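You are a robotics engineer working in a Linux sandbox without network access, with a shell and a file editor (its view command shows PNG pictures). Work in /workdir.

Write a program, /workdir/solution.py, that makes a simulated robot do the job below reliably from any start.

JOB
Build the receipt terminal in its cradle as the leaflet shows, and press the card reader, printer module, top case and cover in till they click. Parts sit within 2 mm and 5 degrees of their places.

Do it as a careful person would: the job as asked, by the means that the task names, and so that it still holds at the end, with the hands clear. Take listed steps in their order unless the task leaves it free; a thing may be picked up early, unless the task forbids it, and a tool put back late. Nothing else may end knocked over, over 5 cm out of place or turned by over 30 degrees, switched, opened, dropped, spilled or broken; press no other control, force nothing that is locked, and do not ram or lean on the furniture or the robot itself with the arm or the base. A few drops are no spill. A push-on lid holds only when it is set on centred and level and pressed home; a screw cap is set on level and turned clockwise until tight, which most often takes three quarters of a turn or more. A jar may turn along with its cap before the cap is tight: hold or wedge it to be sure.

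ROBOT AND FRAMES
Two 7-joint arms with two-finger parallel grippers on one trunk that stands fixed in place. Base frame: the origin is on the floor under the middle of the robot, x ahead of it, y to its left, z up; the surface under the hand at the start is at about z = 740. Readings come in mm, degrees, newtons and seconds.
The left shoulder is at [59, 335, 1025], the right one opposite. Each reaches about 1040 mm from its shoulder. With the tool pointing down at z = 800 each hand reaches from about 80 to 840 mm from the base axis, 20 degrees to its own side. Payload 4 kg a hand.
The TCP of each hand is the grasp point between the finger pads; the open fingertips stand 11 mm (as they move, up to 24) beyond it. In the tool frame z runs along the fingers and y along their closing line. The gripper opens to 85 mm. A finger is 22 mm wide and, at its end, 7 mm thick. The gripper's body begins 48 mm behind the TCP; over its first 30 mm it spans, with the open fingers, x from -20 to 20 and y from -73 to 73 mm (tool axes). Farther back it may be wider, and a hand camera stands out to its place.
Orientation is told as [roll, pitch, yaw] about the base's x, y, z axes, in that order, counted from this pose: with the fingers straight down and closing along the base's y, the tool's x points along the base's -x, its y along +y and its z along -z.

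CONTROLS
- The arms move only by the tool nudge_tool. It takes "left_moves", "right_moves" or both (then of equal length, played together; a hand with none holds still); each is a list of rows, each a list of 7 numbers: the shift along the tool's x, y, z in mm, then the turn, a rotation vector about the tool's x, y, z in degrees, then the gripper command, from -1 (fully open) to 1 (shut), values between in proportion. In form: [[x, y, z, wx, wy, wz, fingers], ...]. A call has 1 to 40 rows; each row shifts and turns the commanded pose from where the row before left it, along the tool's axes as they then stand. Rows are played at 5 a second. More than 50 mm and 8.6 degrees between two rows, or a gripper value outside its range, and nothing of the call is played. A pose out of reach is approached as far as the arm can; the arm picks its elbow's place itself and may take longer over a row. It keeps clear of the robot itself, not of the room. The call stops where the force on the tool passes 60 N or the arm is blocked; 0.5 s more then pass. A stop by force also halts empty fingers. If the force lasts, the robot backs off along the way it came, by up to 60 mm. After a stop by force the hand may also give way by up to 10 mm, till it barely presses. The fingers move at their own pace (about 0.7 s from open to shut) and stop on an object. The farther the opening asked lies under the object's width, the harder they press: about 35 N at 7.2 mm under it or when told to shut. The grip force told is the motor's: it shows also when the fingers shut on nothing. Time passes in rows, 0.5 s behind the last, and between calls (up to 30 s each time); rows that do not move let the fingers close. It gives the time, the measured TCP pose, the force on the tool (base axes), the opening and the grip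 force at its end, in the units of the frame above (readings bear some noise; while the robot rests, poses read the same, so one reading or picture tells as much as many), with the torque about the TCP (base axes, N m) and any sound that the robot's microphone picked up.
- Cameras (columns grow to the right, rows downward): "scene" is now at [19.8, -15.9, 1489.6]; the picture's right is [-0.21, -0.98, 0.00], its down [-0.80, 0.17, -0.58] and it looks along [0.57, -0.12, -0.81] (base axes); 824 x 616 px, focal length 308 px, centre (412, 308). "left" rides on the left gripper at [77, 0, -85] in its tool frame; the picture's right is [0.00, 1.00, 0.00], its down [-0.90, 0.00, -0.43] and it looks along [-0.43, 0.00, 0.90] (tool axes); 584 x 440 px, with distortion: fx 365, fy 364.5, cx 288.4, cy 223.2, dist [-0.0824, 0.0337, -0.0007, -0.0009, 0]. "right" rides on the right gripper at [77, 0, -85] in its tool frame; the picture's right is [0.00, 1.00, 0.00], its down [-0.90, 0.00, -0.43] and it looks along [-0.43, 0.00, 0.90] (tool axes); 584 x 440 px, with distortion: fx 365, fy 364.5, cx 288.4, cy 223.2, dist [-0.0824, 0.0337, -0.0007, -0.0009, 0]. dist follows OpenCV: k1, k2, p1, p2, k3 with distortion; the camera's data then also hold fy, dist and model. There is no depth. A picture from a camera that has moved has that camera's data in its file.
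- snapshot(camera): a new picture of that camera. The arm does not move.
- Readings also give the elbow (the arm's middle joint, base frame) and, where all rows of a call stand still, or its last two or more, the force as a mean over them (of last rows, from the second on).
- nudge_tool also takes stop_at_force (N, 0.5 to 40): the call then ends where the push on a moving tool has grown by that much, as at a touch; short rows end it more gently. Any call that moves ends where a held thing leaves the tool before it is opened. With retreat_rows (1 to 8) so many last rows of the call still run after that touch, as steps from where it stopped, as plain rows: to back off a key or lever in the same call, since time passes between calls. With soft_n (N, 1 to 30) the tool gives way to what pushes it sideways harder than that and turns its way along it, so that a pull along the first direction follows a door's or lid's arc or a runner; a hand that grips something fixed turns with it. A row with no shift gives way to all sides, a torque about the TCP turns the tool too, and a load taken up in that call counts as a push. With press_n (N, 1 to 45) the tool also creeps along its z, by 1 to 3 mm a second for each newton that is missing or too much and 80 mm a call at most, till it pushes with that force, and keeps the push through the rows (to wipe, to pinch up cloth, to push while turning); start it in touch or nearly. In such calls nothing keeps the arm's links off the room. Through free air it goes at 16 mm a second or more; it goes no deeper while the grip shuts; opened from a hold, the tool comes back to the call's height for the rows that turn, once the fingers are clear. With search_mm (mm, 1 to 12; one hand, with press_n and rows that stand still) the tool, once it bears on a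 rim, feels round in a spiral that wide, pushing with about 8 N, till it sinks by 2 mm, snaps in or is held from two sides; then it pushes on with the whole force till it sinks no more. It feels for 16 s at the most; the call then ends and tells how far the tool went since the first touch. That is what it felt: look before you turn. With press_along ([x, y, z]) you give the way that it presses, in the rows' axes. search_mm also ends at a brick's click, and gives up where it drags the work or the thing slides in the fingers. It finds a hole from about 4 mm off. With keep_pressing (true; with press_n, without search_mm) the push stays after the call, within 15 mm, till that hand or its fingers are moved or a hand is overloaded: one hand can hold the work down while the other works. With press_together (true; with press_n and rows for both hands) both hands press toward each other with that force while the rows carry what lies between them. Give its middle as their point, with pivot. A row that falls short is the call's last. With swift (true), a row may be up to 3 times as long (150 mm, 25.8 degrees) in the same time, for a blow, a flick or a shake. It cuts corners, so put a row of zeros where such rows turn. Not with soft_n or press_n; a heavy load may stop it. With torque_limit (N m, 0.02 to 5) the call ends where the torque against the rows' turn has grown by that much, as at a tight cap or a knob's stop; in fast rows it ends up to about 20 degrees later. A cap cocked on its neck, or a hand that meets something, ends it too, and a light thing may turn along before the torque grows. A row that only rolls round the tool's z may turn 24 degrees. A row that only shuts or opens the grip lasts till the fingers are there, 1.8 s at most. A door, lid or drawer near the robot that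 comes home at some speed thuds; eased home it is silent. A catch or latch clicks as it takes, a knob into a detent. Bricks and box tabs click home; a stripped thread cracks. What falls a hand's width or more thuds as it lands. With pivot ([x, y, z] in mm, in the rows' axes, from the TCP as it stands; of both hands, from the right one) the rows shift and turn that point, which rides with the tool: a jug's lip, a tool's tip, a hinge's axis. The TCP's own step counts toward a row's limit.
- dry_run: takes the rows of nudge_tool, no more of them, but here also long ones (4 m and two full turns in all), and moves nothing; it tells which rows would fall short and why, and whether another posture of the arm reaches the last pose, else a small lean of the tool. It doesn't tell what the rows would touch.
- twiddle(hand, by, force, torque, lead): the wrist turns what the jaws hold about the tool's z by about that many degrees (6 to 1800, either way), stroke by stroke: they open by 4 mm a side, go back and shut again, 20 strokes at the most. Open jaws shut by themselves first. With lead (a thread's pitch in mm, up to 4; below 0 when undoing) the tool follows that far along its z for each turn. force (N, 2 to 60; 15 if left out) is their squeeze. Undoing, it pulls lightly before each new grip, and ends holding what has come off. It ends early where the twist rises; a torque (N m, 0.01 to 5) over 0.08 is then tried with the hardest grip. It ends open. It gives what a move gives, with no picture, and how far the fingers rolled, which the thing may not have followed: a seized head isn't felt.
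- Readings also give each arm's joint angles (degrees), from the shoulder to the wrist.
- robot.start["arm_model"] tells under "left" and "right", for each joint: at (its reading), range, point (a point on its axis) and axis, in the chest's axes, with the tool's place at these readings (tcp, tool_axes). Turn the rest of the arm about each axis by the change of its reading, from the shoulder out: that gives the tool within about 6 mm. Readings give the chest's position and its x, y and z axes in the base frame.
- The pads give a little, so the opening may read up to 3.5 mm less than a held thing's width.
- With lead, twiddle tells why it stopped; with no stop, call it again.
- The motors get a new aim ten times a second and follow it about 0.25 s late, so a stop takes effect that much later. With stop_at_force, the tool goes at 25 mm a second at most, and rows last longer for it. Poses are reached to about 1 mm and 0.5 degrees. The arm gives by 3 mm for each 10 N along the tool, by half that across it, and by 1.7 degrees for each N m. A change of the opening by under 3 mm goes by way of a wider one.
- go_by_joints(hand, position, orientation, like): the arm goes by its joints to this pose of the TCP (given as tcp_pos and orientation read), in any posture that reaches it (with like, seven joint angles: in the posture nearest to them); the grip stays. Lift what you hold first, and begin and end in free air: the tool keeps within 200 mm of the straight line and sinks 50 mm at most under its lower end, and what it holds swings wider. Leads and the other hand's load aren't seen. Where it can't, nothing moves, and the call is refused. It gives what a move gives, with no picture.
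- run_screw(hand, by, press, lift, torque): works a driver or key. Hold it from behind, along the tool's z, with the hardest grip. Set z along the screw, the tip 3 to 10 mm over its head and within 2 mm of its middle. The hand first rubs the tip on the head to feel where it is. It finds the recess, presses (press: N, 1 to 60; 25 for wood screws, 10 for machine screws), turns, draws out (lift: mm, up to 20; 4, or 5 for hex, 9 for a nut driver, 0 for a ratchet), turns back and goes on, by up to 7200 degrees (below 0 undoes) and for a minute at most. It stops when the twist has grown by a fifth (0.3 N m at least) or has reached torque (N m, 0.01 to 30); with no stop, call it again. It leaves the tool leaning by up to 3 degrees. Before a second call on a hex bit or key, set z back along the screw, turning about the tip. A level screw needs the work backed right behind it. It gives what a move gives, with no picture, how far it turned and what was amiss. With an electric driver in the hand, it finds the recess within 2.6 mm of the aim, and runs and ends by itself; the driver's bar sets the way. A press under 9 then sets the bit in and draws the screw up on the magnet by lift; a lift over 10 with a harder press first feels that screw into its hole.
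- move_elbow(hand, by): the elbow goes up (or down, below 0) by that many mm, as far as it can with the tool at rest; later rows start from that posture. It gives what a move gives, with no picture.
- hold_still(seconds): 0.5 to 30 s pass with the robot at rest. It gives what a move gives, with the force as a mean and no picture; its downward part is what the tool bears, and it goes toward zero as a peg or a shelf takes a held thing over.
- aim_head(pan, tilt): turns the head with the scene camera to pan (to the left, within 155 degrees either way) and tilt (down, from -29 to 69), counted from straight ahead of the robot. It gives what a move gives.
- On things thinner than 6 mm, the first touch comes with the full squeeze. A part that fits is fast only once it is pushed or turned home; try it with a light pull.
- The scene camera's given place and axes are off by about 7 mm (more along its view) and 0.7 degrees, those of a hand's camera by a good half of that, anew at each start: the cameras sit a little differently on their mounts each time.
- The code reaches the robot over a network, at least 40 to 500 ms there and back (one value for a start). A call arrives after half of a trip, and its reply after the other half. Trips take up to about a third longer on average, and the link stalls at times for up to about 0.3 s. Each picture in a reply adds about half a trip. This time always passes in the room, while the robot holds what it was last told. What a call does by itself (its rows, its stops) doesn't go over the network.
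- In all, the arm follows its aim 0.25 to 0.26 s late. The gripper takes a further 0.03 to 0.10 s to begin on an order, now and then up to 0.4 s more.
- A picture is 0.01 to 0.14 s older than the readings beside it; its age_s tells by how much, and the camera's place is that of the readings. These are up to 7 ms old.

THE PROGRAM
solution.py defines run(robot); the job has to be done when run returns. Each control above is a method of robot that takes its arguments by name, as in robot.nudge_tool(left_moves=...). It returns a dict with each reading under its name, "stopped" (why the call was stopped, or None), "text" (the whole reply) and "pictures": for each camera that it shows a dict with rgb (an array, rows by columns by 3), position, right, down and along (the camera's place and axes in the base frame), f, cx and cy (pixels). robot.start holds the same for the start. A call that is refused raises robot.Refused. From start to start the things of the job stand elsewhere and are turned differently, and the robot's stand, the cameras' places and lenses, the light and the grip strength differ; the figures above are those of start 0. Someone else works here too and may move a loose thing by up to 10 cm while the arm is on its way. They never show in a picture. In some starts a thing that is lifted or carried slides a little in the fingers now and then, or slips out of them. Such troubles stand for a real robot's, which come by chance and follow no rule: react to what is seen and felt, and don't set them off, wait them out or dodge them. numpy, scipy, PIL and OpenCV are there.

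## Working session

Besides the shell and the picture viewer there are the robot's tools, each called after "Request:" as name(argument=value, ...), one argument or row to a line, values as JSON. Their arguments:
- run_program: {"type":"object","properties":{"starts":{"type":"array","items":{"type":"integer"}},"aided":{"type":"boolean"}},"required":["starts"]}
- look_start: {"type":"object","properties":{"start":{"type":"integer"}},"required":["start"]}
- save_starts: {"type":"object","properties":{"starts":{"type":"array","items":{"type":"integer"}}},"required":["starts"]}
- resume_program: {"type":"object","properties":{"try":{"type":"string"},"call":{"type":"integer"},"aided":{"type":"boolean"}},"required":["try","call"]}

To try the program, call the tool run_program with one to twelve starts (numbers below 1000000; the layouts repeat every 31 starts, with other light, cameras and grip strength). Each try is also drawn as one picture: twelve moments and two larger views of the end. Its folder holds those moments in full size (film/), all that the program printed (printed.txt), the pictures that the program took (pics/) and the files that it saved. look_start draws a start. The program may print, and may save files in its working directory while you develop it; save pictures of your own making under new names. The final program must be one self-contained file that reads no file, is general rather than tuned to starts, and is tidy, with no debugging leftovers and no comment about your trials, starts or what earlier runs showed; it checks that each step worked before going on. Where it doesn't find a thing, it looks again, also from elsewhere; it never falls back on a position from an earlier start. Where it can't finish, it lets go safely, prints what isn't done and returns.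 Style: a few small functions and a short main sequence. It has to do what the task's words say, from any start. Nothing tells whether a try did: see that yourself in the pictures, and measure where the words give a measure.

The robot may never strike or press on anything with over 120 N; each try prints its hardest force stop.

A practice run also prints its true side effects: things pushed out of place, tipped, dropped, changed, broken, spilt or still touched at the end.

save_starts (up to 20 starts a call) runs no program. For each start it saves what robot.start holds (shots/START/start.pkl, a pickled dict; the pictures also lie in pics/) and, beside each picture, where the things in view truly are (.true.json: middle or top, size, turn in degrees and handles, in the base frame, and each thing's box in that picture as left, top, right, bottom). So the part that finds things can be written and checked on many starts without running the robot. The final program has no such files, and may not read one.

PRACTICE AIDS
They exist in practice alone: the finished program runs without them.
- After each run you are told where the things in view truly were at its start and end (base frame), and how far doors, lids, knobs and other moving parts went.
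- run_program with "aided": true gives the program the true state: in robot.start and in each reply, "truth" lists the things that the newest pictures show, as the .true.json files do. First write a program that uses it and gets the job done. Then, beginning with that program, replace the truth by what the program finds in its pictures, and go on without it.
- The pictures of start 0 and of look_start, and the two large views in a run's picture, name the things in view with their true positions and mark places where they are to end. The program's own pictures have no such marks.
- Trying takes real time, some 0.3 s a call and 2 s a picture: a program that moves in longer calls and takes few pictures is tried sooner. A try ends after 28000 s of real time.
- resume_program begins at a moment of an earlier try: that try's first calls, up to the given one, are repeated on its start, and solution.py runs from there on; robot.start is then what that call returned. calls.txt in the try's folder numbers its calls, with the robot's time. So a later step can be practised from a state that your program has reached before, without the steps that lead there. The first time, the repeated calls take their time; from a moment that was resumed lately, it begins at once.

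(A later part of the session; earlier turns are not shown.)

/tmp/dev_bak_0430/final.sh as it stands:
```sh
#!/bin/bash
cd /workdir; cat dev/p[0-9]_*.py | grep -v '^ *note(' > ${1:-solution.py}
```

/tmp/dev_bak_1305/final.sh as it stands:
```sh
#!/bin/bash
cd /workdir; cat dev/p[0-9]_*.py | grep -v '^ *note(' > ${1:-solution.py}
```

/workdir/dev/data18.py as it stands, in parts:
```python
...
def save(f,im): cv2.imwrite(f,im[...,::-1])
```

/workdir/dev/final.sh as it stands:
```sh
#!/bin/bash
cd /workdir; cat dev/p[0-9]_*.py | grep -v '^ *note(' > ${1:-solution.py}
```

Request:
run_program(
  starts=[145,148,144],
  aided=true,
)

```text
start 145: the program ran to its end; ended at 311 s after 174 calls; force stops 0; side effects: none; picture: runs/046_start145/film.png
truly, at the start (base frame, mm): green battery middle [634.0, 87.0, 749.0], turned -68.0 degrees; main board middle [618.0, 208.0, 757.0], turned -117.0 degrees; keypad middle [438.0, -58.0, 746.0], turned 174.0 degrees; display middle [549.0, -170.0, 745.0], turned -62.0 degrees; small paper roll middle [451.0, 24.0, 755.0], turned 61.0 degrees; card reader middle [758.0, 323.0, 745.0], turned -21.0 degrees; terminal printer module middle [768.0, 119.0, 756.0], turned 146.0 degrees; top case middle [585.0, -303.0, 756.0], turned 83.0 degrees; printer cover middle [767.0, -162.0, 757.0], turned -88.0 degrees; board rest middle [618.0, 208.0, 747.0], turned -29.0 degrees; bottom case middle [645.0, -40.0, 765.0], turned -90.0 degrees; roll rest middle [750.0, 230.0, 744.0], turned 0.0 degrees
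truly, at the end (base frame, mm): green battery middle [634.0, 87.0, 749.0], turned -68.0 degrees; main board middle [618.0, 208.0, 757.0], turned -117.0 degrees; keypad middle [438.0, -58.0, 746.0], turned 174.0 degrees; display middle [549.0, -170.0, 745.0], turned -62.0 degrees; small paper roll middle [451.0, 24.0, 755.0], turned 61.0 degrees; card reader middle [758.0, 323.0, 745.0], turned -21.0 degrees; terminal printer module middle [768.0, 119.0, 756.0], turned 146.0 degrees; top case middle [585.0, -303.0, 756.0], turned 83.0 degrees; printer cover middle [714.0, -40.0, 788.0], turned -90.0 degrees; module nest middle [605.0, -575.0, 750.0], turned -86.0 degrees; board rest middle [618.0, 208.0, 747.0], turned -29.0 degrees; bare printer module middle [728.0, -620.0, 756.0], turned 82.0 degrees
The terminal is built.

start 148: the program ran to its end; ended at 380 s after 197 calls; force stops 0; side effects: none; picture: runs/046_start148/film.png
truly, at the start (base frame, mm): green battery middle [757.0, -157.0, 749.0], turned 21.0 degrees; main board middle [505.0, 100.0, 757.0], turned -57.0 degrees; keypad middle [485.0, -159.0, 746.0], turned 86.0 degrees; display middle [656.0, -150.0, 745.0], turned -69.0 degrees; small paper roll middle [641.0, 82.0, 755.0], turned 145.0 degrees; card reader middle [478.0, -78.0, 745.0], turned -155.0 degrees; terminal printer module middle [697.0, 317.0, 756.0], turned 149.0 degrees; top case middle [604.0, -298.0, 756.0], turned 53.0 degrees; printer cover middle [741.0, -298.0, 757.0], turned 94.0 degrees; roll rest middle [750.0, 230.0, 744.0], turned 0.0 degrees; bottom case middle [645.0, -40.0, 765.0], turned -90.0 degrees; module nest middle [605.0, -575.0, 750.0], turned -86.0 degrees
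truly, at the end (base frame, mm): green battery middle [757.0, -157.0, 749.0], turned 21.0 degrees; main board middle [505.0, 100.0, 757.0], turned -57.0 degrees; keypad middle [485.0, -159.0, 746.0], turned 86.0 degrees; display middle [656.0, -150.0, 745.0], turned -69.0 degrees; small paper roll middle [641.0, 82.0, 755.0], turned 145.0 degrees; card reader middle [478.0, -78.0, 745.0], turned -155.0 degrees; terminal printer module middle [697.0, 317.0, 756.0], turned 149.0 degrees; top case middle [604.0, -298.0, 756.0], turned 53.0 degrees; printer cover middle [714.0, -40.0, 788.0], turned -90.0 degrees; module nest middle [605.0, -575.0, 750.0], turned -86.0 degrees; bare printer module middle [728.0, -620.0, 756.0], turned 82.0 degrees
the cover is not in the fingers
The terminal is built.

start 144: the program ran to its end; ended at 352 s after 166 calls; force stops 0; side effects: none; picture: runs/046_start144/film.png
truly, at the start (base frame, mm): green battery middle [597.0, 308.0, 749.0], turned -73.0 degrees; main board middle [581.0, 132.0, 757.0], turned -73.0 degrees; keypad middle [569.0, -129.0, 746.0], turned 173.0 degrees; display middle [709.0, -132.0, 745.0], turned -100.0 degrees; small paper roll middle [696.0, 356.0, 755.0], turned 36.0 degrees; card reader middle [531.0, -16.0, 745.0], turned 99.0 degrees; terminal printer module middle [708.0, 215.0, 756.0], turned 171.0 degrees; top case middle [631.0, -305.0, 756.0], turned -79.0 degrees; printer cover middle [806.0, -156.0, 757.0], turned -79.0 degrees; bottom case middle [695.0, 10.0, 765.0], turned -90.0 degrees
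truly, at the end (base frame, mm): green battery middle [597.0, 308.0, 749.0], turned -73.0 degrees; main board middle [581.0, 132.0, 757.0], turned -73.0 degrees; keypad middle [569.0, -129.0, 746.0], turned 173.0 degrees; display middle [709.0, -132.0, 745.0], turned -100.0 degrees; small paper roll middle [696.0, 356.0, 755.0], turned 36.0 degrees; card reader middle [531.0, -16.0, 745.0], turned 99.0 degrees; terminal printer module middle [708.0, 215.0, 756.0], turned 171.0 degrees; top case middle [631.0, -305.0, 756.0], turned -79.0 degrees; printer cover middle [764.0, 10.0, 788.0], turned -90.0 degrees; module nest middle [655.0, -525.0, 750.0], turned -86.0 degrees
The terminal is built.
```

```bash
cd /workdir; for s in 145 148 144; do echo == $s; grep -E "##|askew|Starting|not in" runs/046_start$s/printed.txt runs/046_start$s/notes.txt 2>/dev/null | cut -d: -f2- | cut -c1-200; done; ls runs/046_start145; cat dev/sum.sh
```

```text
== 145
== 148
the cover is not in the fingers
== 144
calls.txt
film
film.png
log.pkl
pics
printed.txt
solution.py
trace.txt
#!/bin/bash
# compact per-part summary of a run
for d in /workdir/runs/$1*; do echo "== $(basename $d)"; python - $d <<'P'
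import sys,re
out=''
for l in open(sys.argv[1]+'/trace.txt'):
    l=re.sub(r'np.float64\(([^)]*)\),?',r'\1',l);l=re.sub(r'\[ +','[',re.sub(r' +',' ',l.strip()));n=[float(x) for m in re.findall(r'\[([^\]]*)\]',l) for x in m.split()] if not l[:1].isdigit() and not l.startswith('##') else []
    f=lambda *k:','.join(f'{n[i]:.1f}' for i in k)
    if l.startswith('## plan'): w=l.split(' Grip')[0].split();out+=f"\n{w[2][:5]} {w[-2][0]}{w[-1]} {'' if l.endswith('seat') else 'STAGE'+l.split('Grip')[1]}"
    elif l.startswith('## Starting again: dropped on'): pass
    elif l.startswith('##'): out+='\n  '+l
    elif l.startswith('in hand') and (max(map(abs,n[:3]))>.7 or max(map(abs,n[3:]))>1.2 or float(l.split()[-1])<.5): out+=f' SLID({f(0,1,2,3,4,5)} s{l.split()[-1]})'
    elif l.startswith('askewno'): out+=f" #{l.split()[1]}p{l.split()[3]}"
    elif l.startswith('askew'): out+=f" ASKEW({f(0,1,2,3,4,5) if n else ''} m{l.split()[-1]})"
    elif l.startswith('level'): out+=f' lv{l.split()[-1]}'
    elif l.startswith('lowered'): out+=f' L({f(2,3,4)})'+'!'*l.endswith('True')
    elif l.startswith(('pushed','fingertips')): out+=(f' F({f(2)})' if l[0]=='f' else ' P')+'!'*l.endswith('True')
    elif l.startswith('inspect'): out+=f" I({f(0,1,2)} t{max(map(abs,n[3:6])):.1f} s{l.split('] ')[1].split()[0]} c{f(6,7)})"
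    elif l.startswith('spotted') and float(l.split()[-1])<.62 or l.startswith('close') and .45<float(l.split()[-1])<.65: out+='\n  '+l
print(out)
P
done
```

```bash
cd /workdir; bash dev/sum.sh 046 | cut -c1-260
```

```text
== 046_start144

  ## UPSET cover 34.000000000000014 Grip(tips=(0, 0, 26), axis=1, width=32, lean=48, cost=0, up=(0, 0, 1)) #0p24 ASKEW(813.4,12.4,760.5,-0.0,34.7,-0.1 m0.89) lv0.45
cover l115 STAGE [0 0 26] 1 [-0. -31. 0.] [-16. 27. 0.] [453.73 -85.34 759.01 44.97 12.17 -144.05]
cover l15  L(-0.5,-0.3,1.2) P! I(0.3,-0.1,0.6 t0.3 s0.96 c-0.5,0.1)
  ## The terminal is built.
== 046_start145

  ## UPSET cover 16.814828975719664 Grip(tips=(0, 0, 26), axis=1, width=32, lean=48, cost=0, up=(0, 0, 1))
  close cover [769.79 -35.51 740. 0. 0. 2.81] 0.5 #0p24 ASKEW(763.9,-35.5,759.3,-0.8,33.0,2.6 m0.9) lv0.52
cover r108 STAGE [0 0 26] 1 [1. -22. 0.] [-19. -11. 0.] [389.99 148.42 758.16 17.23 29.98 -58.26]
cover r15  SLID(1.9,-0.3,0.1,-0.3,-2.9,-0.2 s0.91) L(-0.5,-0.2,1.2) P! I(0.3,0.0,0.3 t0.3 s0.94 c-0.7,0.2)
  ## The terminal is built.
== 046_start148

  ## UPSET cover 16.75457568385951 Grip(tips=(0, 0, 26), axis=1, width=32, lean=48, cost=0, up=(0, 0, 1))
  ## the cover is not in the fingers #0p24 ASKEW(752.6,-348.4,740.1,0.3,-0.5,-176.3 m0.91) lv0.91
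  ## UPSET cover 26.75457568385949 Grip(tips=(0, 0, 26), axis=1, width=32, lean=48, cost=0, up=(0, 0, 1))
  close cover [771.22 -36.21 740. 0. 0. 3.05] 0.5 #1p30 ASKEW(765.9,-36.2,759.0,-47.8,-1.8,-170.7 m0.85) lv0.49
cover r101 STAGE [0 0 26] 1 [1. -24. 0.] [12. -21. 0.] [386.96 -5.04 757.46 -40.53 -11.4 -145.15]
cover r6  L(0.1,-0.2,1.4) P! I(0.3,0.0,0.5 t0.4 s0.93 c-0.7,-0.1)
  ## The terminal is built.
```

```bash
cd /workdir; bash dev/final.sh && python dev/lint.py solution.py; grep -c 'note(' solution.py; grep -n 'traceback\|truth\|open(' solution.py; wc -l solution.py; cp solution.py /tmp/final_1540.py; rm -rf /tmp/dev_bak_1540; mkdir /tmp/dev_bak_1540; cp dev/p[1-6]*.py /tmp/dev_bak_1540; df -h /workdir | tail -1
```

```text
big find_edges 30
big fit 26
big attempt 32
unused def run
undefined set() lines 1612
0
1611 solution.py
/dev/vda        252G  6.6G   75G   9% /
```

Request:
run_program(
  starts=[149,150,151,152,153,154,155,156,157,158,159,160],
)

```text
start 149: the program ran to its end; ended at 787 s after 451 calls; force stops 0; side effects: none; picture: runs/047_start149/film.png
truly, at the start (base frame, mm): green battery middle [743.0, 119.0, 749.0], turned 1.0 degrees; main board middle [565.0, 175.0, 757.0], turned -88.0 degrees; keypad middle [571.0, -195.0, 746.0], turned 139.0 degrees; display middle [441.0, -197.0, 745.0], turned 53.0 degrees; small paper roll middle [605.0, 80.0, 755.0], turned -50.0 degrees; card reader middle [684.0, 66.0, 745.0], turned 57.0 degrees; terminal printer module middle [578.0, 301.0, 756.0], turned -118.0 degrees; top case middle [621.0, -337.0, 756.0], turned 76.0 degrees; printer cover middle [707.0, -167.0, 757.0], turned -83.0 degrees; board rest middle [565.0, 175.0, 747.0], turned 0.0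 degrees; roll rest middle [700.0, 230.0, 744.0], turned 0.0 degrees; bottom case middle [595.0, -40.0, 765.0], turned -90.0 degrees
truly, at the end (base frame, mm): keypad middle [527.0, -39.0, 782.0], turned -90.0 degrees; display middle [591.0, -39.0, 781.0], turned 90.0 degrees; small paper roll middle [672.0, -39.0, 770.0], turned -90.0 degrees; terminal printer module middle [664.0, -39.0, 767.0], turned -90.0 degrees; top case middle [559.0, -39.0, 786.0], turned -90.0 degrees; printer cover middle [664.0, -39.0, 788.0], turned -90.0 degrees; module nest middle [555.0, -575.0, 750.0], turned -86.0 degrees; board rest middle [565.0, 175.0, 747.0], turned 0.0 degrees; bare printer module middle [678.0, -620.0, 756.0], turned 82.0 degrees; roll rest middle [700.0, 230.0, 744.0], turned 0.0 degrees
Starting again: the card reader is not in the fingers.
The terminal is built.

start 150: the program ran to its end; ended at 722 s after 434 calls; force stops 0; side effects: none; picture: runs/047_start150/film.png
truly, at the start (base frame, mm): green battery middle [561.0, -48.0, 749.0], turned 120.0 degrees; main board middle [606.0, 277.0, 757.0], turned -91.0 degrees; keypad middle [594.0, 180.0, 746.0], turned 33.0 degrees; display middle [673.0, -75.0, 745.0], turned -92.0 degrees; small paper roll middle [717.0, 402.0, 755.0], turned 159.0 degrees; card reader middle [378.0, 148.0, 745.0], turned 7.0 degrees; terminal printer module middle [776.0, 201.0, 756.0], turned 141.0 degrees; top case middle [505.0, -252.0, 756.0], turned 6.0 degrees; printer cover middle [699.0, -228.0, 757.0], turned -36.0 degrees; board rest middle [606.0, 277.0, 747.0], turned -3.0 degrees; bottom case middle [645.0, 60.0, 765.0], turned -90.0 degrees; roll rest middle [750.0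, 330.0, 744.0], turned 0.0 degrees
truly, at the end (base frame, mm): keypad middle [577.0, 59.0, 782.0], turned -90.0 degrees; display middle [642.0, 59.0, 781.0], turned 90.0 degrees; small paper roll middle [722.0, 60.0, 770.0], turned 90.0 degrees; terminal printer module middle [714.0, 59.0, 767.0], turned -90.0 degrees; top case middle [609.0, 60.0, 786.0], turned -90.0 degrees; printer cover middle [714.0, 59.0, 788.0], turned -90.0 degrees; module nest middle [605.0, -475.0, 750.0], turned -86.0 degrees; board rest middle [605.0, 277.0, 747.0], turned -3.0 degrees; bare printer module middle [728.0, -520.0, 756.0], turned 82.0 degrees; roll rest middle [750.0, 330.0, 744.0], turned 0.0 degrees
The terminal is built.

start 151: the program ran to its end; ended at 939 s after 566 calls; force stops 0; side effects: none; picture: runs/047_start151/film.png
truly, at the start (base frame, mm): green battery middle [623.0, 276.0, 749.0], turned -125.0 degrees; main board middle [571.0, 165.0, 757.0], turned -79.0 degrees; keypad middle [368.0, 5.0, 746.0], turned 146.0 degrees; display middle [569.0, -177.0, 745.0], turned -124.0 degrees; small paper roll middle [402.0, 197.0, 755.0], turned 5.0 degrees; card reader middle [573.0, 81.0, 745.0], turned 31.0 degrees; terminal printer module middle [720.0, 94.0, 756.0], turned 5.0 degrees; top case middle [503.0, -329.0, 756.0], turned -104.0 degrees; printer cover middle [717.0, -158.0, 757.0], turned -126.0 degrees; bottom case middle [595.0, -40.0, 765.0], turned -90.0 degrees; roll rest middle [700.0, 230.0, 744.0], turned 0.0 degrees; terminal leaflet middle [889.0, -40.0, 873.0], turned -90.0 degrees; pink display cloth middle [844.0, -362.0, 760.0]
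truly, at the end (base frame, mm): keypad middle [526.0, -39.0, 782.0], turned -90.0 degrees; display middle [592.0, -40.0, 781.0], turned 90.0 degrees; small paper roll middle [673.0, -39.0, 770.0], turned -90.0 degrees; terminal printer module middle [664.0, -39.0, 767.0], turned -90.0 degrees; top case middle [559.0, -40.0, 786.0], turned -90.0 degrees; printer cover middle [664.0, -39.0, 788.0], turned -90.0 degrees; module nest middle [555.0, -575.0, 750.0], turned -86.0 degrees; board rest middle [571.0, 165.0, 747.0], turned 9.0 degrees; bare printer module middle [678.0, -620.0, 756.0], turned 82.0 degrees; roll rest middle [700.0, 230.0, 744.0], turned 0.0 degrees
Starting again: the battery has slipped out.
Starting again: the display has slipped out.
Starting again: the cover has slipped out.
The terminal is built.

start 152: the program ran to its end; ended at 870 s after 504 calls; force stops 0; side effects: none; picture: runs/047_start152/film.png
truly, at the start (base frame, mm): green battery middle [682.0, 265.0, 749.0], turned -168.0 degrees; main board middle [651.0, 144.0, 757.0], turned -103.0 degrees; keypad middle [556.0, -170.0, 746.0], turned -107.0 degrees; display middle [426.0, -66.0, 745.0], turned 122.0 degrees; small paper roll middle [511.0, -42.0, 755.0], turned 145.0 degrees; card reader middle [471.0, 92.0, 745.0], turned -166.0 degrees; terminal printer module middle [809.0, 86.0, 756.0], turned 113.0 degrees; top case middle [690.0, -384.0, 756.0], turned -22.0 degrees; printer cover middle [723.0, -225.0, 757.0], turned -133.0 degrees; board rest middle [651.0, 144.0, 747.0], turned -15.0 degrees; bottom case middle [695.0, -40.0, 765.0], turned -90.0 degrees; roll rest middle [800.0, 230.0, 744.0], turned 0.0 degrees
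truly, at the end (base frame, mm): main board middle [659.0, -40.0, 773.0], turned -90.0 degrees; keypad middle [627.0, -39.0, 782.0], turned -90.0 degrees; display middle [692.0, -39.0, 781.0], turned 90.0 degrees; small paper roll middle [773.0, -39.0, 770.0], turned -90.0 degrees; top case middle [660.0, -40.0, 786.0], turned -90.0 degrees; printer cover middle [765.0, -39.0, 788.0], turned -90.0 degrees; module nest middle [655.0, -575.0, 750.0], turned -86.0 degrees; board rest middle [651.0, 144.0, 747.0], turned -15.0 degrees
Starting again: the keypad has slipped out.
Starting again: the cover has slipped out.
The terminal is built.

start 153: the program ran to its end; ended at 692 s after 402 calls; force stops 0; side effects: none; picture: runs/047_start153/film.png
truly, at the start (base frame, mm): green battery middle [690.0, 79.0, 749.0], turned -130.0 degrees; main board middle [571.0, 194.0, 757.0], turned -71.0 degrees; keypad middle [530.0, -152.0, 746.0], turned -86.0 degrees; display middle [515.0, -13.0, 745.0], turned 59.0 degrees; small paper roll middle [506.0, 97.0, 755.0], turned 145.0 degrees; card reader middle [645.0, -156.0, 745.0], turned 0.0 degrees; terminal printer module middle [662.0, 328.0, 756.0], turned 4.0 degrees; top case middle [659.0, -363.0, 756.0], turned -165.0 degrees; printer cover middle [768.0, -211.0, 757.0], turned -71.0 degrees; bottom case middle [695.0, -40.0, 765.0], turned -90.0 degrees; roll rest middle [800.0, 230.0, 744.0], turned 0.0 degrees
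truly, at the end (base frame, mm): keypad middle [627.0, -40.0, 782.0], turned -90.0 degrees; display middle [692.0, -40.0, 781.0], turned -90.0 degrees; small paper roll middle [774.0, -40.0, 770.0], turned 90.0 degrees; top case middle [660.0, -40.0, 786.0], turned -90.0 degrees; printer cover middle [765.0, -40.0, 788.0], turned -90.0 degrees; module nest middle [655.0, -575.0, 750.0], turned -86.0 degrees; board rest middle [571.0, 194.0, 747.0], turned 17.0 degrees
Starting again: the display is not where it was.
The terminal is built.

start 154: the program ran to its end; ended at 716 s after 367 calls; force stops 0; side effects: none; picture: runs/047_start154/film.png
truly, at the start (base frame, mm): green battery middle [514.0, 217.0, 749.0], turned -180.0 degrees; main board middle [589.0, 119.0, 757.0], turned -81.0 degrees; keypad middle [395.0, -119.0, 746.0], turned -89.0 degrees; display middle [562.0, -481.0, 745.0], turned 172.0 degrees; small paper roll middle [642.0, 272.0, 755.0], turned -28.0 degrees; card reader middle [390.0, 23.0, 745.0], turned -119.0 degrees; terminal printer module middle [649.0, 27.0, 756.0], turned 3.0 degrees; top case middle [553.0, -349.0, 756.0], turned -88.0 degrees; printer cover middle [688.0, -268.0, 757.0], turned 96.0 degrees; bottom case middle [595.0, -90.0, 765.0], turned -90.0 degrees; board rest middle [589.0, 119.0, 747.0], turned 7.0 degrees; terminal leaflet middle [843.0, -32.0, 873.0], turned -89.0 degrees; roll rest middle [700.0, 180.0, 744.0], turned 0.0 degrees
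truly, at the end (base frame, mm): keypad middle [527.0, -90.0, 782.0], turned -90.0 degrees; display middle [592.0, -89.0, 781.0], turned -90.0 degrees; small paper roll middle [673.0, -90.0, 770.0], turned -90.0 degrees; terminal printer module middle [664.0, -90.0, 767.0], turned -90.0 degrees; top case middle [559.0, -90.0, 786.0], turned -90.0 degrees; printer cover middle [664.0, -90.0, 788.0], turned -91.0 degrees; module nest middle [555.0, -625.0, 750.0], turned -86.0 degrees; bare printer module middle [678.0, -670.0, 756.0], turned 82.0 degrees; board rest middle [589.0, 119.0, 747.0], turned 7.0 degrees; bottom case middle [595.0, -90.0, 765.0], turned -90.0 degrees
The terminal is built.

start 155: the program ran to its end; ended at 729 s after 434 calls; force stops 0; side effects: none; picture: runs/047_start155/film.png
truly, at the start (base frame, mm): green battery middle [438.0, 71.0, 749.0], turned 37.0 degrees; main board middle [570.0, 7.0, 757.0], turned -119.0 degrees; keypad middle [566.0, -259.0, 746.0], turned 152.0 degrees; display middle [374.0, -122.0, 745.0], turned 62.0 degrees; small paper roll middle [643.0, 256.0, 755.0], turned -47.0 degrees; card reader middle [498.0, 155.0, 745.0], turned 96.0 degrees; terminal printer module middle [714.0, 22.0, 756.0], turned -99.0 degrees; top case middle [539.0, -407.0, 756.0], turned -30.0 degrees; printer cover middle [701.0, -300.0, 757.0], turned -114.0 degrees; bottom case middle [595.0, -140.0, 765.0], turned -90.0 degrees; board rest middle [570.0, 7.0, 747.0], turned -31.0 degrees; pink display cloth middle [845.0, -460.0, 759.0]; roll rest middle [700.0, 130.0, 744.0], turned 0.0 degrees; terminal leaflet middle [890.0, -107.0, 873.0], turned -91.0 degrees
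truly, at the end (base frame, mm): keypad middle [527.0, -140.0, 782.0], turned -90.0 degrees; display middle [592.0, -139.0, 781.0], turned 90.0 degrees; small paper roll middle [673.0, -140.0, 770.0], turned -90.0 degrees; terminal printer module middle [664.0, -139.0, 767.0], turned -90.0 degrees; top case middle [559.0, -139.0, 786.0], turned -90.0 degrees; printer cover middle [664.0, -139.0, 788.0], turned -90.0 degrees; module nest middle [555.0, -675.0, 750.0], turned -86.0 degrees; bottom case middle [595.0, -139.0, 765.0], turned -90.0 degrees; bare printer module middle [678.0, -720.0, 756.0], turned 82.0 degrees
Starting again: the paper roll has slipped out.
The terminal is built.

start 156: the program ran to its end; ended at 692 s after 433 calls; force stops 0; side effects: none; picture: runs/047_start156/film.png
truly, at the start (base frame, mm): green battery middle [456.0, -43.0, 749.0], turned 139.0 degrees; main board middle [495.0, 106.0, 757.0], turned -112.0 degrees; keypad middle [463.0, -245.0, 746.0], turned 124.0 degrees; display middle [624.0, -226.0, 745.0], turned 108.0 degrees; small paper roll middle [638.0, 1.0, 755.0], turned 170.0 degrees; card reader middle [779.0, 21.0, 745.0], turned -33.0 degrees; terminal printer module middle [633.0, 261.0, 756.0], turned 28.0 degrees; top case middle [640.0, -374.0, 756.0], turned 106.0 degrees; printer cover middle [738.0, -212.0, 757.0], turned -85.0 degrees; board rest middle [495.0, 106.0, 747.0], turned -24.0 degrees; bottom case middle [645.0, -90.0, 765.0], turned -90.0 degrees; roll rest middle [750.0, 180.0, 744.0], turned 0.0 degrees
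truly, at the end (base frame, mm): keypad middle [577.0, -89.0, 782.0], turned -90.0 degrees; display middle [642.0, -89.0, 781.0], turned 90.0 degrees; small paper roll middle [723.0, -89.0, 770.0], turned 90.0 degrees; terminal printer module middle [715.0, -89.0, 767.0], turned -90.0 degrees; top case middle [610.0, -89.0, 786.0], turned -90.0 degrees; printer cover middle [715.0, -89.0, 788.0], turned -90.0 degrees; module nest middle [605.0, -625.0, 750.0], turned -86.0 degrees; board rest middle [495.0, 106.0, 747.0], turned -24.0 degrees
The terminal is built.

start 157: the program ran to its end; ended at 868 s after 516 calls; force stops 0; side effects: none; picture: runs/047_start157/film.png
truly, at the start (base frame, mm): green battery middle [387.0, 108.0, 749.0], turned -121.0 degrees; main board middle [567.0, 237.0, 757.0], turned -81.0 degrees; keypad middle [727.0, -230.0, 746.0], turned -4.0 degrees; display middle [557.0, -64.0, 745.0], turned -17.0 degrees; small paper roll middle [683.0, 265.0, 755.0], turned -117.0 degrees; card reader middle [641.0, 159.0, 745.0], turned -84.0 degrees; terminal printer module middle [772.0, 219.0, 756.0], turned 138.0 degrees; top case middle [449.0, -220.0, 756.0], turned 139.0 degrees; printer cover middle [677.0, -82.0, 757.0], turned -99.0 degrees; roll rest middle [750.0, 330.0, 744.0], turned 0.0 degrees; bottom case middle [645.0, 60.0, 765.0], turned -90.0 degrees; yellow display cloth middle [866.0, 515.0, 754.0]
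truly, at the end (base frame, mm): keypad middle [577.0, 60.0, 782.0], turned -90.0 degrees; display middle [643.0, 60.0, 781.0], turned -90.0 degrees; top case middle [610.0, 60.0, 786.0], turned -90.0 degrees; printer cover middle [715.0, 60.0, 788.0], turned -90.0 degrees; module nest middle [605.0, -475.0, 750.0], turned -86.0 degrees; board rest middle [567.0, 237.0, 747.0], turned 7.0 degrees; bare printer module middle [728.0, -520.0, 756.0], turned 82.0 degrees; roll rest middle [750.0, 330.0, 744.0], turned 0.0 degrees
Starting again: the printer module has slipped out.
Starting again: the display has slipped out.
Starting again: the paper roll has slipped out.
The terminal is built.

start 158: the program ran to its end; ended at 799 s after 445 calls; force stops 0; side effects: none; picture: runs/047_start158/film.png
truly, at the start (base frame, mm): green battery middle [420.0, 70.0, 749.0], turned 24.0 degrees; main board middle [550.0, 90.0, 757.0], turned -84.0 degrees; keypad middle [379.0, -149.0, 746.0], turned 19.0 degrees; display middle [557.0, -235.0, 745.0], turned -75.0 degrees; small paper roll middle [716.0, 68.0, 755.0], turned 41.0 degrees; card reader middle [751.0, -183.0, 745.0], turned -22.0 degrees; terminal printer module middle [414.0, -47.0, 756.0], turned -126.0 degrees; top case middle [457.0, -357.0, 756.0], turned -103.0 degrees; printer cover middle [654.0, -322.0, 757.0], turned -101.0 degrees; roll rest middle [700.0, 180.0, 744.0], turned 0.0 degrees; bottom case middle [595.0, -90.0, 765.0], turned -90.0 degrees; module nest middle [555.0, -625.0, 750.0], turned -86.0 degrees
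truly, at the end (base frame, mm): keypad middle [526.0, -90.0, 782.0], turned -90.0 degrees; display middle [591.0, -89.0, 781.0], turned 90.0 degrees; small paper roll middle [673.0, -90.0, 770.0], turned 90.0 degrees; terminal printer module middle [664.0, -90.0, 767.0], turned -90.0 degrees; top case middle [559.0, -90.0, 786.0], turned -90.0 degrees; printer cover middle [664.0, -90.0, 788.0], turned -90.0 degrees; module nest middle [555.0, -625.0, 750.0], turned -86.0 degrees; bare printer module middle [678.0, -670.0, 756.0], turned 82.0 degrees; board rest middle [550.0, 90.0, 747.0], turned 4.0 degrees; bottom case middle [594.0, -90.0, 765.0], turned -90.0 degrees
Starting again: the display has slipped out.
The terminal is built.

start 159: the program ran to its end; ended at 1167 s after 605 calls; force stops 0; side effects: none; picture: runs/047_start159/film.png
truly, at the start (base frame, mm): green battery middle [566.0, 150.0, 749.0], turned 110.0 degrees; main board middle [616.0, 234.0, 757.0], turned -87.0 degrees; keypad middle [650.0, -148.0, 746.0], turned -97.0 degrees; display middle [476.0, 32.0, 745.0], turned -178.0 degrees; small paper roll middle [743.0, 360.0, 755.0], turned 56.0 degrees; card reader middle [511.0, 259.0, 745.0], turned 37.0 degrees; terminal printer module middle [774.0, 134.0, 756.0], turned -166.0 degrees; top case middle [449.0, -126.0, 756.0], turned 98.0 degrees; printer cover middle [760.0, -131.0, 757.0], turned 61.0 degrees; board rest middle [616.0, 234.0, 747.0], turned 1.0 degrees; roll rest middle [750.0, 280.0, 744.0], turned 0.0 degrees; bottom case middle [645.0, 10.0, 765.0], turned -90.0 degrees
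truly, at the end (base frame, mm): keypad middle [576.0, 11.0, 782.0], turned -90.0 degrees; display middle [642.0, 10.0, 781.0], turned -90.0 degrees; top case middle [609.0, 10.0, 786.0], turned -90.0 degrees; printer cover middle [714.0, 10.0, 788.0], turned -91.0 degrees; module nest middle [605.0, -525.0, 750.0], turned -86.0 degrees; board rest middle [616.0, 234.0, 747.0], turned 1.0 degrees; bare printer module middle [728.0, -570.0, 756.0], turned 82.0 degrees; roll rest middle [750.0, 280.0, 744.0], turned 0.0 degrees
Starting again: the card reader has slipped out.
Starting again: the card reader has slipped out.
Starting again: the paper roll has slipped out.
Starting again: the paper roll has slipped out.
The terminal is built.

start 160: the program ran to its end; ended at 878 s after 468 calls; force stops 0; side effects: none; picture: runs/047_start160/film.png
truly, at the start (base frame, mm): green battery middle [369.0, -71.0, 749.0], turned 161.0 degrees; main board middle [537.0, 56.0, 757.0], turned -123.0 degrees; keypad middle [584.0, -214.0, 746.0], turned 85.0 degrees; display middle [417.0, -284.0, 745.0], turned -168.0 degrees; small paper roll middle [861.0, 178.0, 755.0], turned -141.0 degrees; card reader middle [698.0, 78.0, 745.0], turned 63.0 degrees; terminal printer module middle [707.0, -196.0, 756.0], turned 117.0 degrees; top case middle [549.0, -468.0, 756.0], turned -104.0 degrees; printer cover middle [699.0, -338.0, 757.0], turned 61.0 degrees; board rest middle [537.0, 56.0, 747.0], turned -35.0 degrees; bottom case middle [595.0, -90.0, 765.0], turned -90.0 degrees; roll rest middle [700.0, 180.0, 744.0], turned 0.0 degrees
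truly, at the end (base frame, mm): keypad middle [526.0, -90.0, 782.0], turned -90.0 degrees; display middle [591.0, -90.0, 781.0], turned -90.0 degrees; small paper roll middle [673.0, -88.0, 770.0], turned -90.0 degrees; top case middle [559.0, -90.0, 786.0], turned -90.0 degrees; printer cover middle [664.0, -90.0, 788.0], turned -90.0 degrees; module nest middle [555.0, -625.0, 750.0], turned -86.0 degrees; bare printer module middle [678.0, -670.0, 756.0], turned 82.0 degrees; bottom case middle [594.0, -90.0, 765.0], turned -90.0 degrees
Starting again: the top case has slipped out.
The terminal is built.
```

```bash
cd /workdir; for s in 157 159 160; do ls runs/047_start$s/pics | grep png | tail -16 | tr '\n' ' '; echo; done; cat dev/mont.py; ls runs/047_start160/pics | tail -4; ls runs/047_start160/film
```

```text
486_left.png 489_left.png 492_left.png 495_left.png 498_left.png 505_left.png 510_left.png 521_left.png 524_left.png 529_right.png 532_right.png 536_left.png 543_left.png 548_left.png 558_left.png 561_left.png 
567_left.png 579_left.png 582_left.png 587_right.png 590_right.png 593_right.png 600_right.png 605_right.png 616_right.png 619_right.png 624_left.png 630_left.png 635_left.png 643_left.png 653_left.png 656_left.png 
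422_left.png 426_left.png 431_right.png 437_right.png 443_right.png 458_right.png 461_right.png 478_right.png 481_right.png 484_right.png 487_right.png 490_right.png 495_right.png 501_right.png 512_right.png 515_right.png 
import sys
from PIL import Image
def mont(files,out,cols,scale=1.0,crop=None):
    ims=[Image.open(f).convert('RGB') for f in files]
    if crop: ims=[i.crop(crop) for i in ims]
    if scale!=1: ims=[i.resize((int(i.width*scale),int(i.height*scale)),Image.LANCZOS) for i in ims]
    w=max(i.width for i in ims);h=max(i.height for i in ims)
    rows=(len(ims)+cols-1)//cols
    M=Image.new('RGB',(w*cols,h*rows))
    for k,i in enumerate(ims): M.paste(i,((k%cols)*w,(k//cols)*h))
    M.save(out)
if __name__=='__main__':
    mont(sys.argv[4:],sys.argv[1],int(sys.argv[2]),float(sys.argv[3]))
512_right.json
512_right.png
515_right.json
515_right.png
00_0s.png
01_26s.png
02_61s.png
03_89s.png
04_152s.png
05_198s.png
06_278s.png
07_345s.png
08_478s.png
09_604s.png
10_796s.png
11_878s.png
```

```bash
cd /workdir; R=runs/047_start; python dev/mont.py v/chk.png 3 0.9 ${R}157/pics/{521_left,524_left,561_left}.png ${R}159/pics/{579_left,582_left,656_left}.png ${R}160/pics/{478_right,481_right,515_right}.png
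```

```text
(no output)
```

View /workdir/v/chk.png

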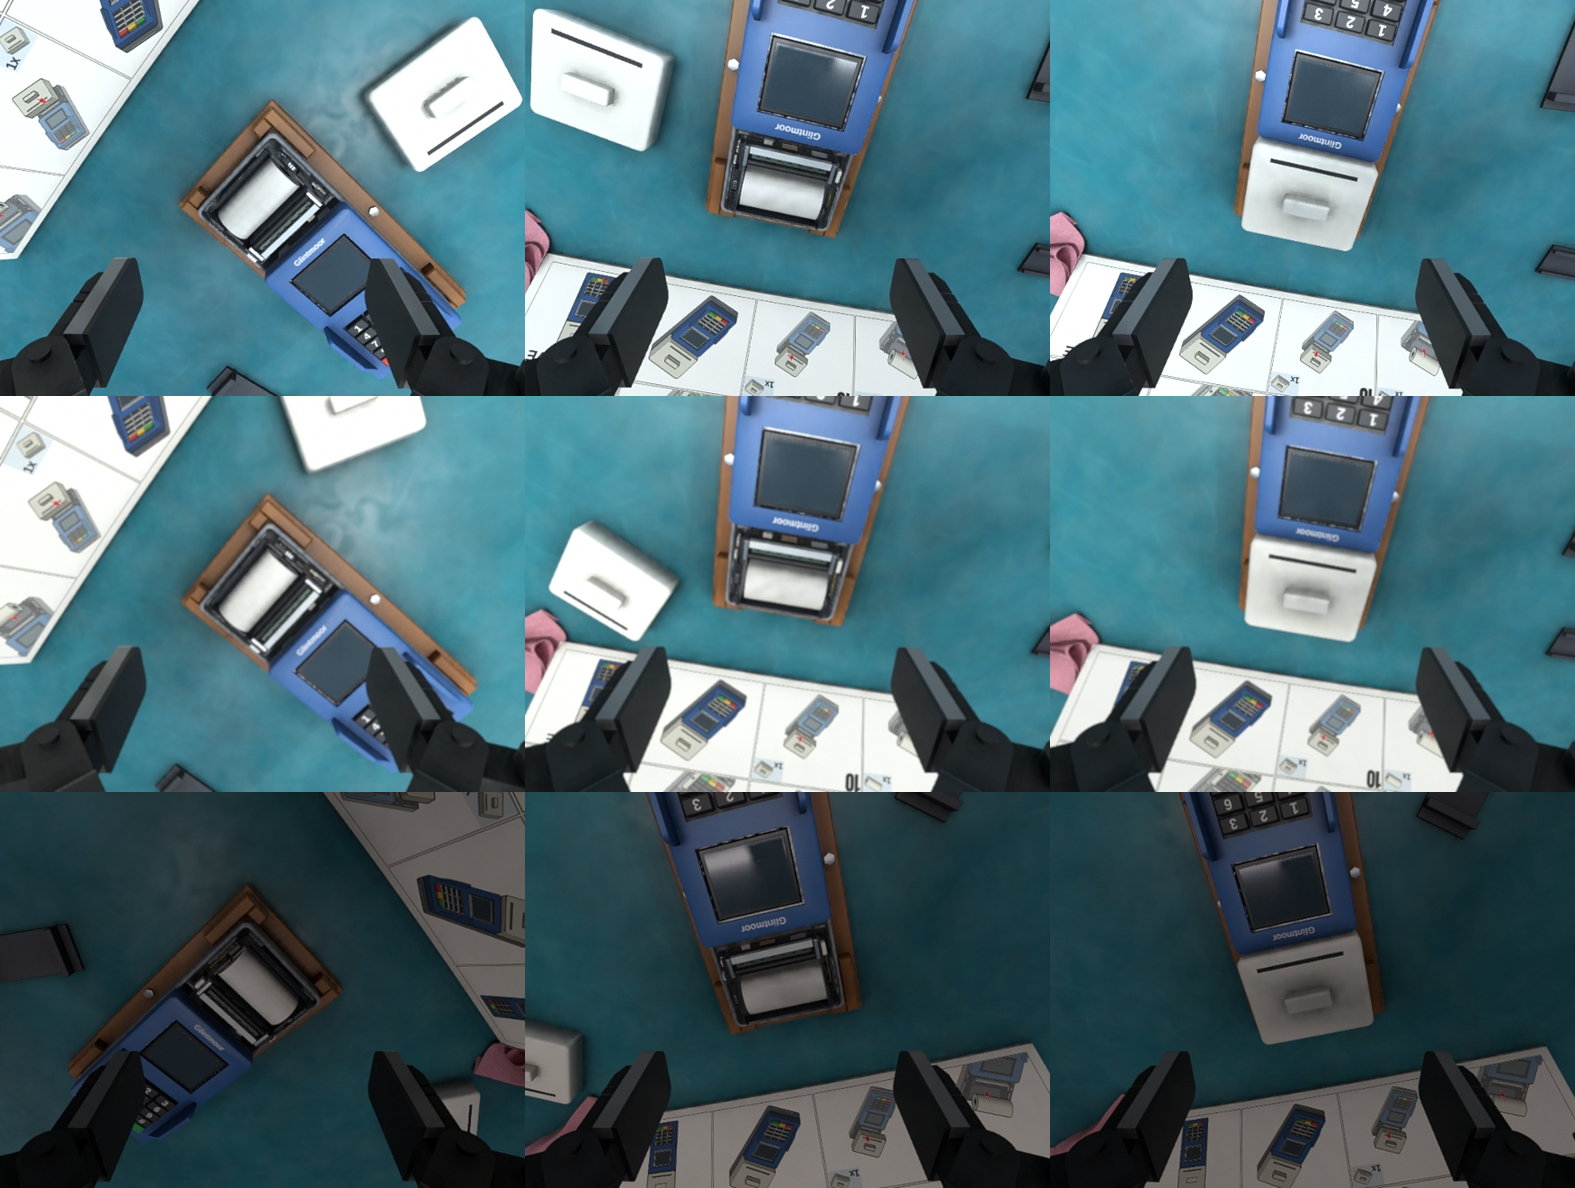

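```bash
cd /workdir; python - <<'E'
from PIL import Image
import numpy as np
R='runs/047_start160/pics/'
ims=[]
for n in ('458','461','478','481'):
    a=np.array(Image.open(R+n+'_right.png').convert('RGB').crop((195,135,395,285))).astype(float)
    a=(np.clip(a/130,0,1)**.6*255).astype('uint8')
    ims.append(Image.fromarray(a).resize((800,600),Image.BICUBIC))
M=Image.new('RGB',(1600,1200))
for k,i in enumerate(ims): M.paste(i,(k%2*800,k//2*600))
M.save('v/z160.png')
E
sed -n '395,445p' runs/047_start160/calls.txt | cut -c1-220; cat runs/047_start160/pics/481_right.json | head -c 900
```

```text
395 742.5 s hold_still
396 742.8 s snapshot
397 743.9 s nudge_tool
398 744.9 s nudge_tool
399 745.9 s nudge_tool
400 746.8 s nudge_tool
401 753.8 s nudge_tool
402 754.8 s nudge_tool
403 755.9 s nudge_tool
404 756.9 s nudge_tool
405 757.9 s nudge_tool
406 759.1 s nudge_tool
407 761.2 s nudge_tool
408 763.2 s nudge_tool
409 764.4 s hold_still
410 764.7 s snapshot
411 768.7 s nudge_tool
412 770.0 s hold_still
413 770.3 s snapshot
414 774.5 s nudge_tool
415 778.6 s nudge_tool
416 779.6 s nudge_tool
417 781.2 s nudge_tool
418 782.2 s nudge_tool
419 784.5 s nudge_tool
420 785.7 s nudge_tool
421 786.7 s nudge_tool
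422 788.7 s nudge_tool
423 790.5 s nudge_tool
424 791.6 s nudge_tool
425 795.9 s nudge_tool
426 796.9 s nudge_tool
427 800.2 s nudge_tool
428 801.4 s hold_still
429 801.7 s snapshot
430 805.7 s nudge_tool
431 807.0 s hold_still
432 807.3 s snapshot
433 812.2 s nudge_tool
434 813.4 s hold_still
435 813.7 s snapshot
436 817.6 s nudge_tool
437 818.9 s hold_still
438 819.1 s snapshot
439 824.4 s nudge_tool
440 825.7 s hold_still
441 826.0 s snapshot
442 827.7 s nudge_tool
443 830.1 s nudge_tool
444 831.3 s nudge_tool
445 832.5 s hold_still
{"position": [576.1, -66.3, 989.6], "right": [0.2298, 0.9733, -0.0024], "down": [0.8792, -0.2066, 0.4294], "along": [0.4174, -0.1007, -0.9031], "f": 365.0, "cx": 288.4, "cy": 223.2, "fy": 364.5, "dist": [-0.0824, 0.0337, -0.0007, -0.0009, 0], "model": "radial", "age_s": 0.043}
```

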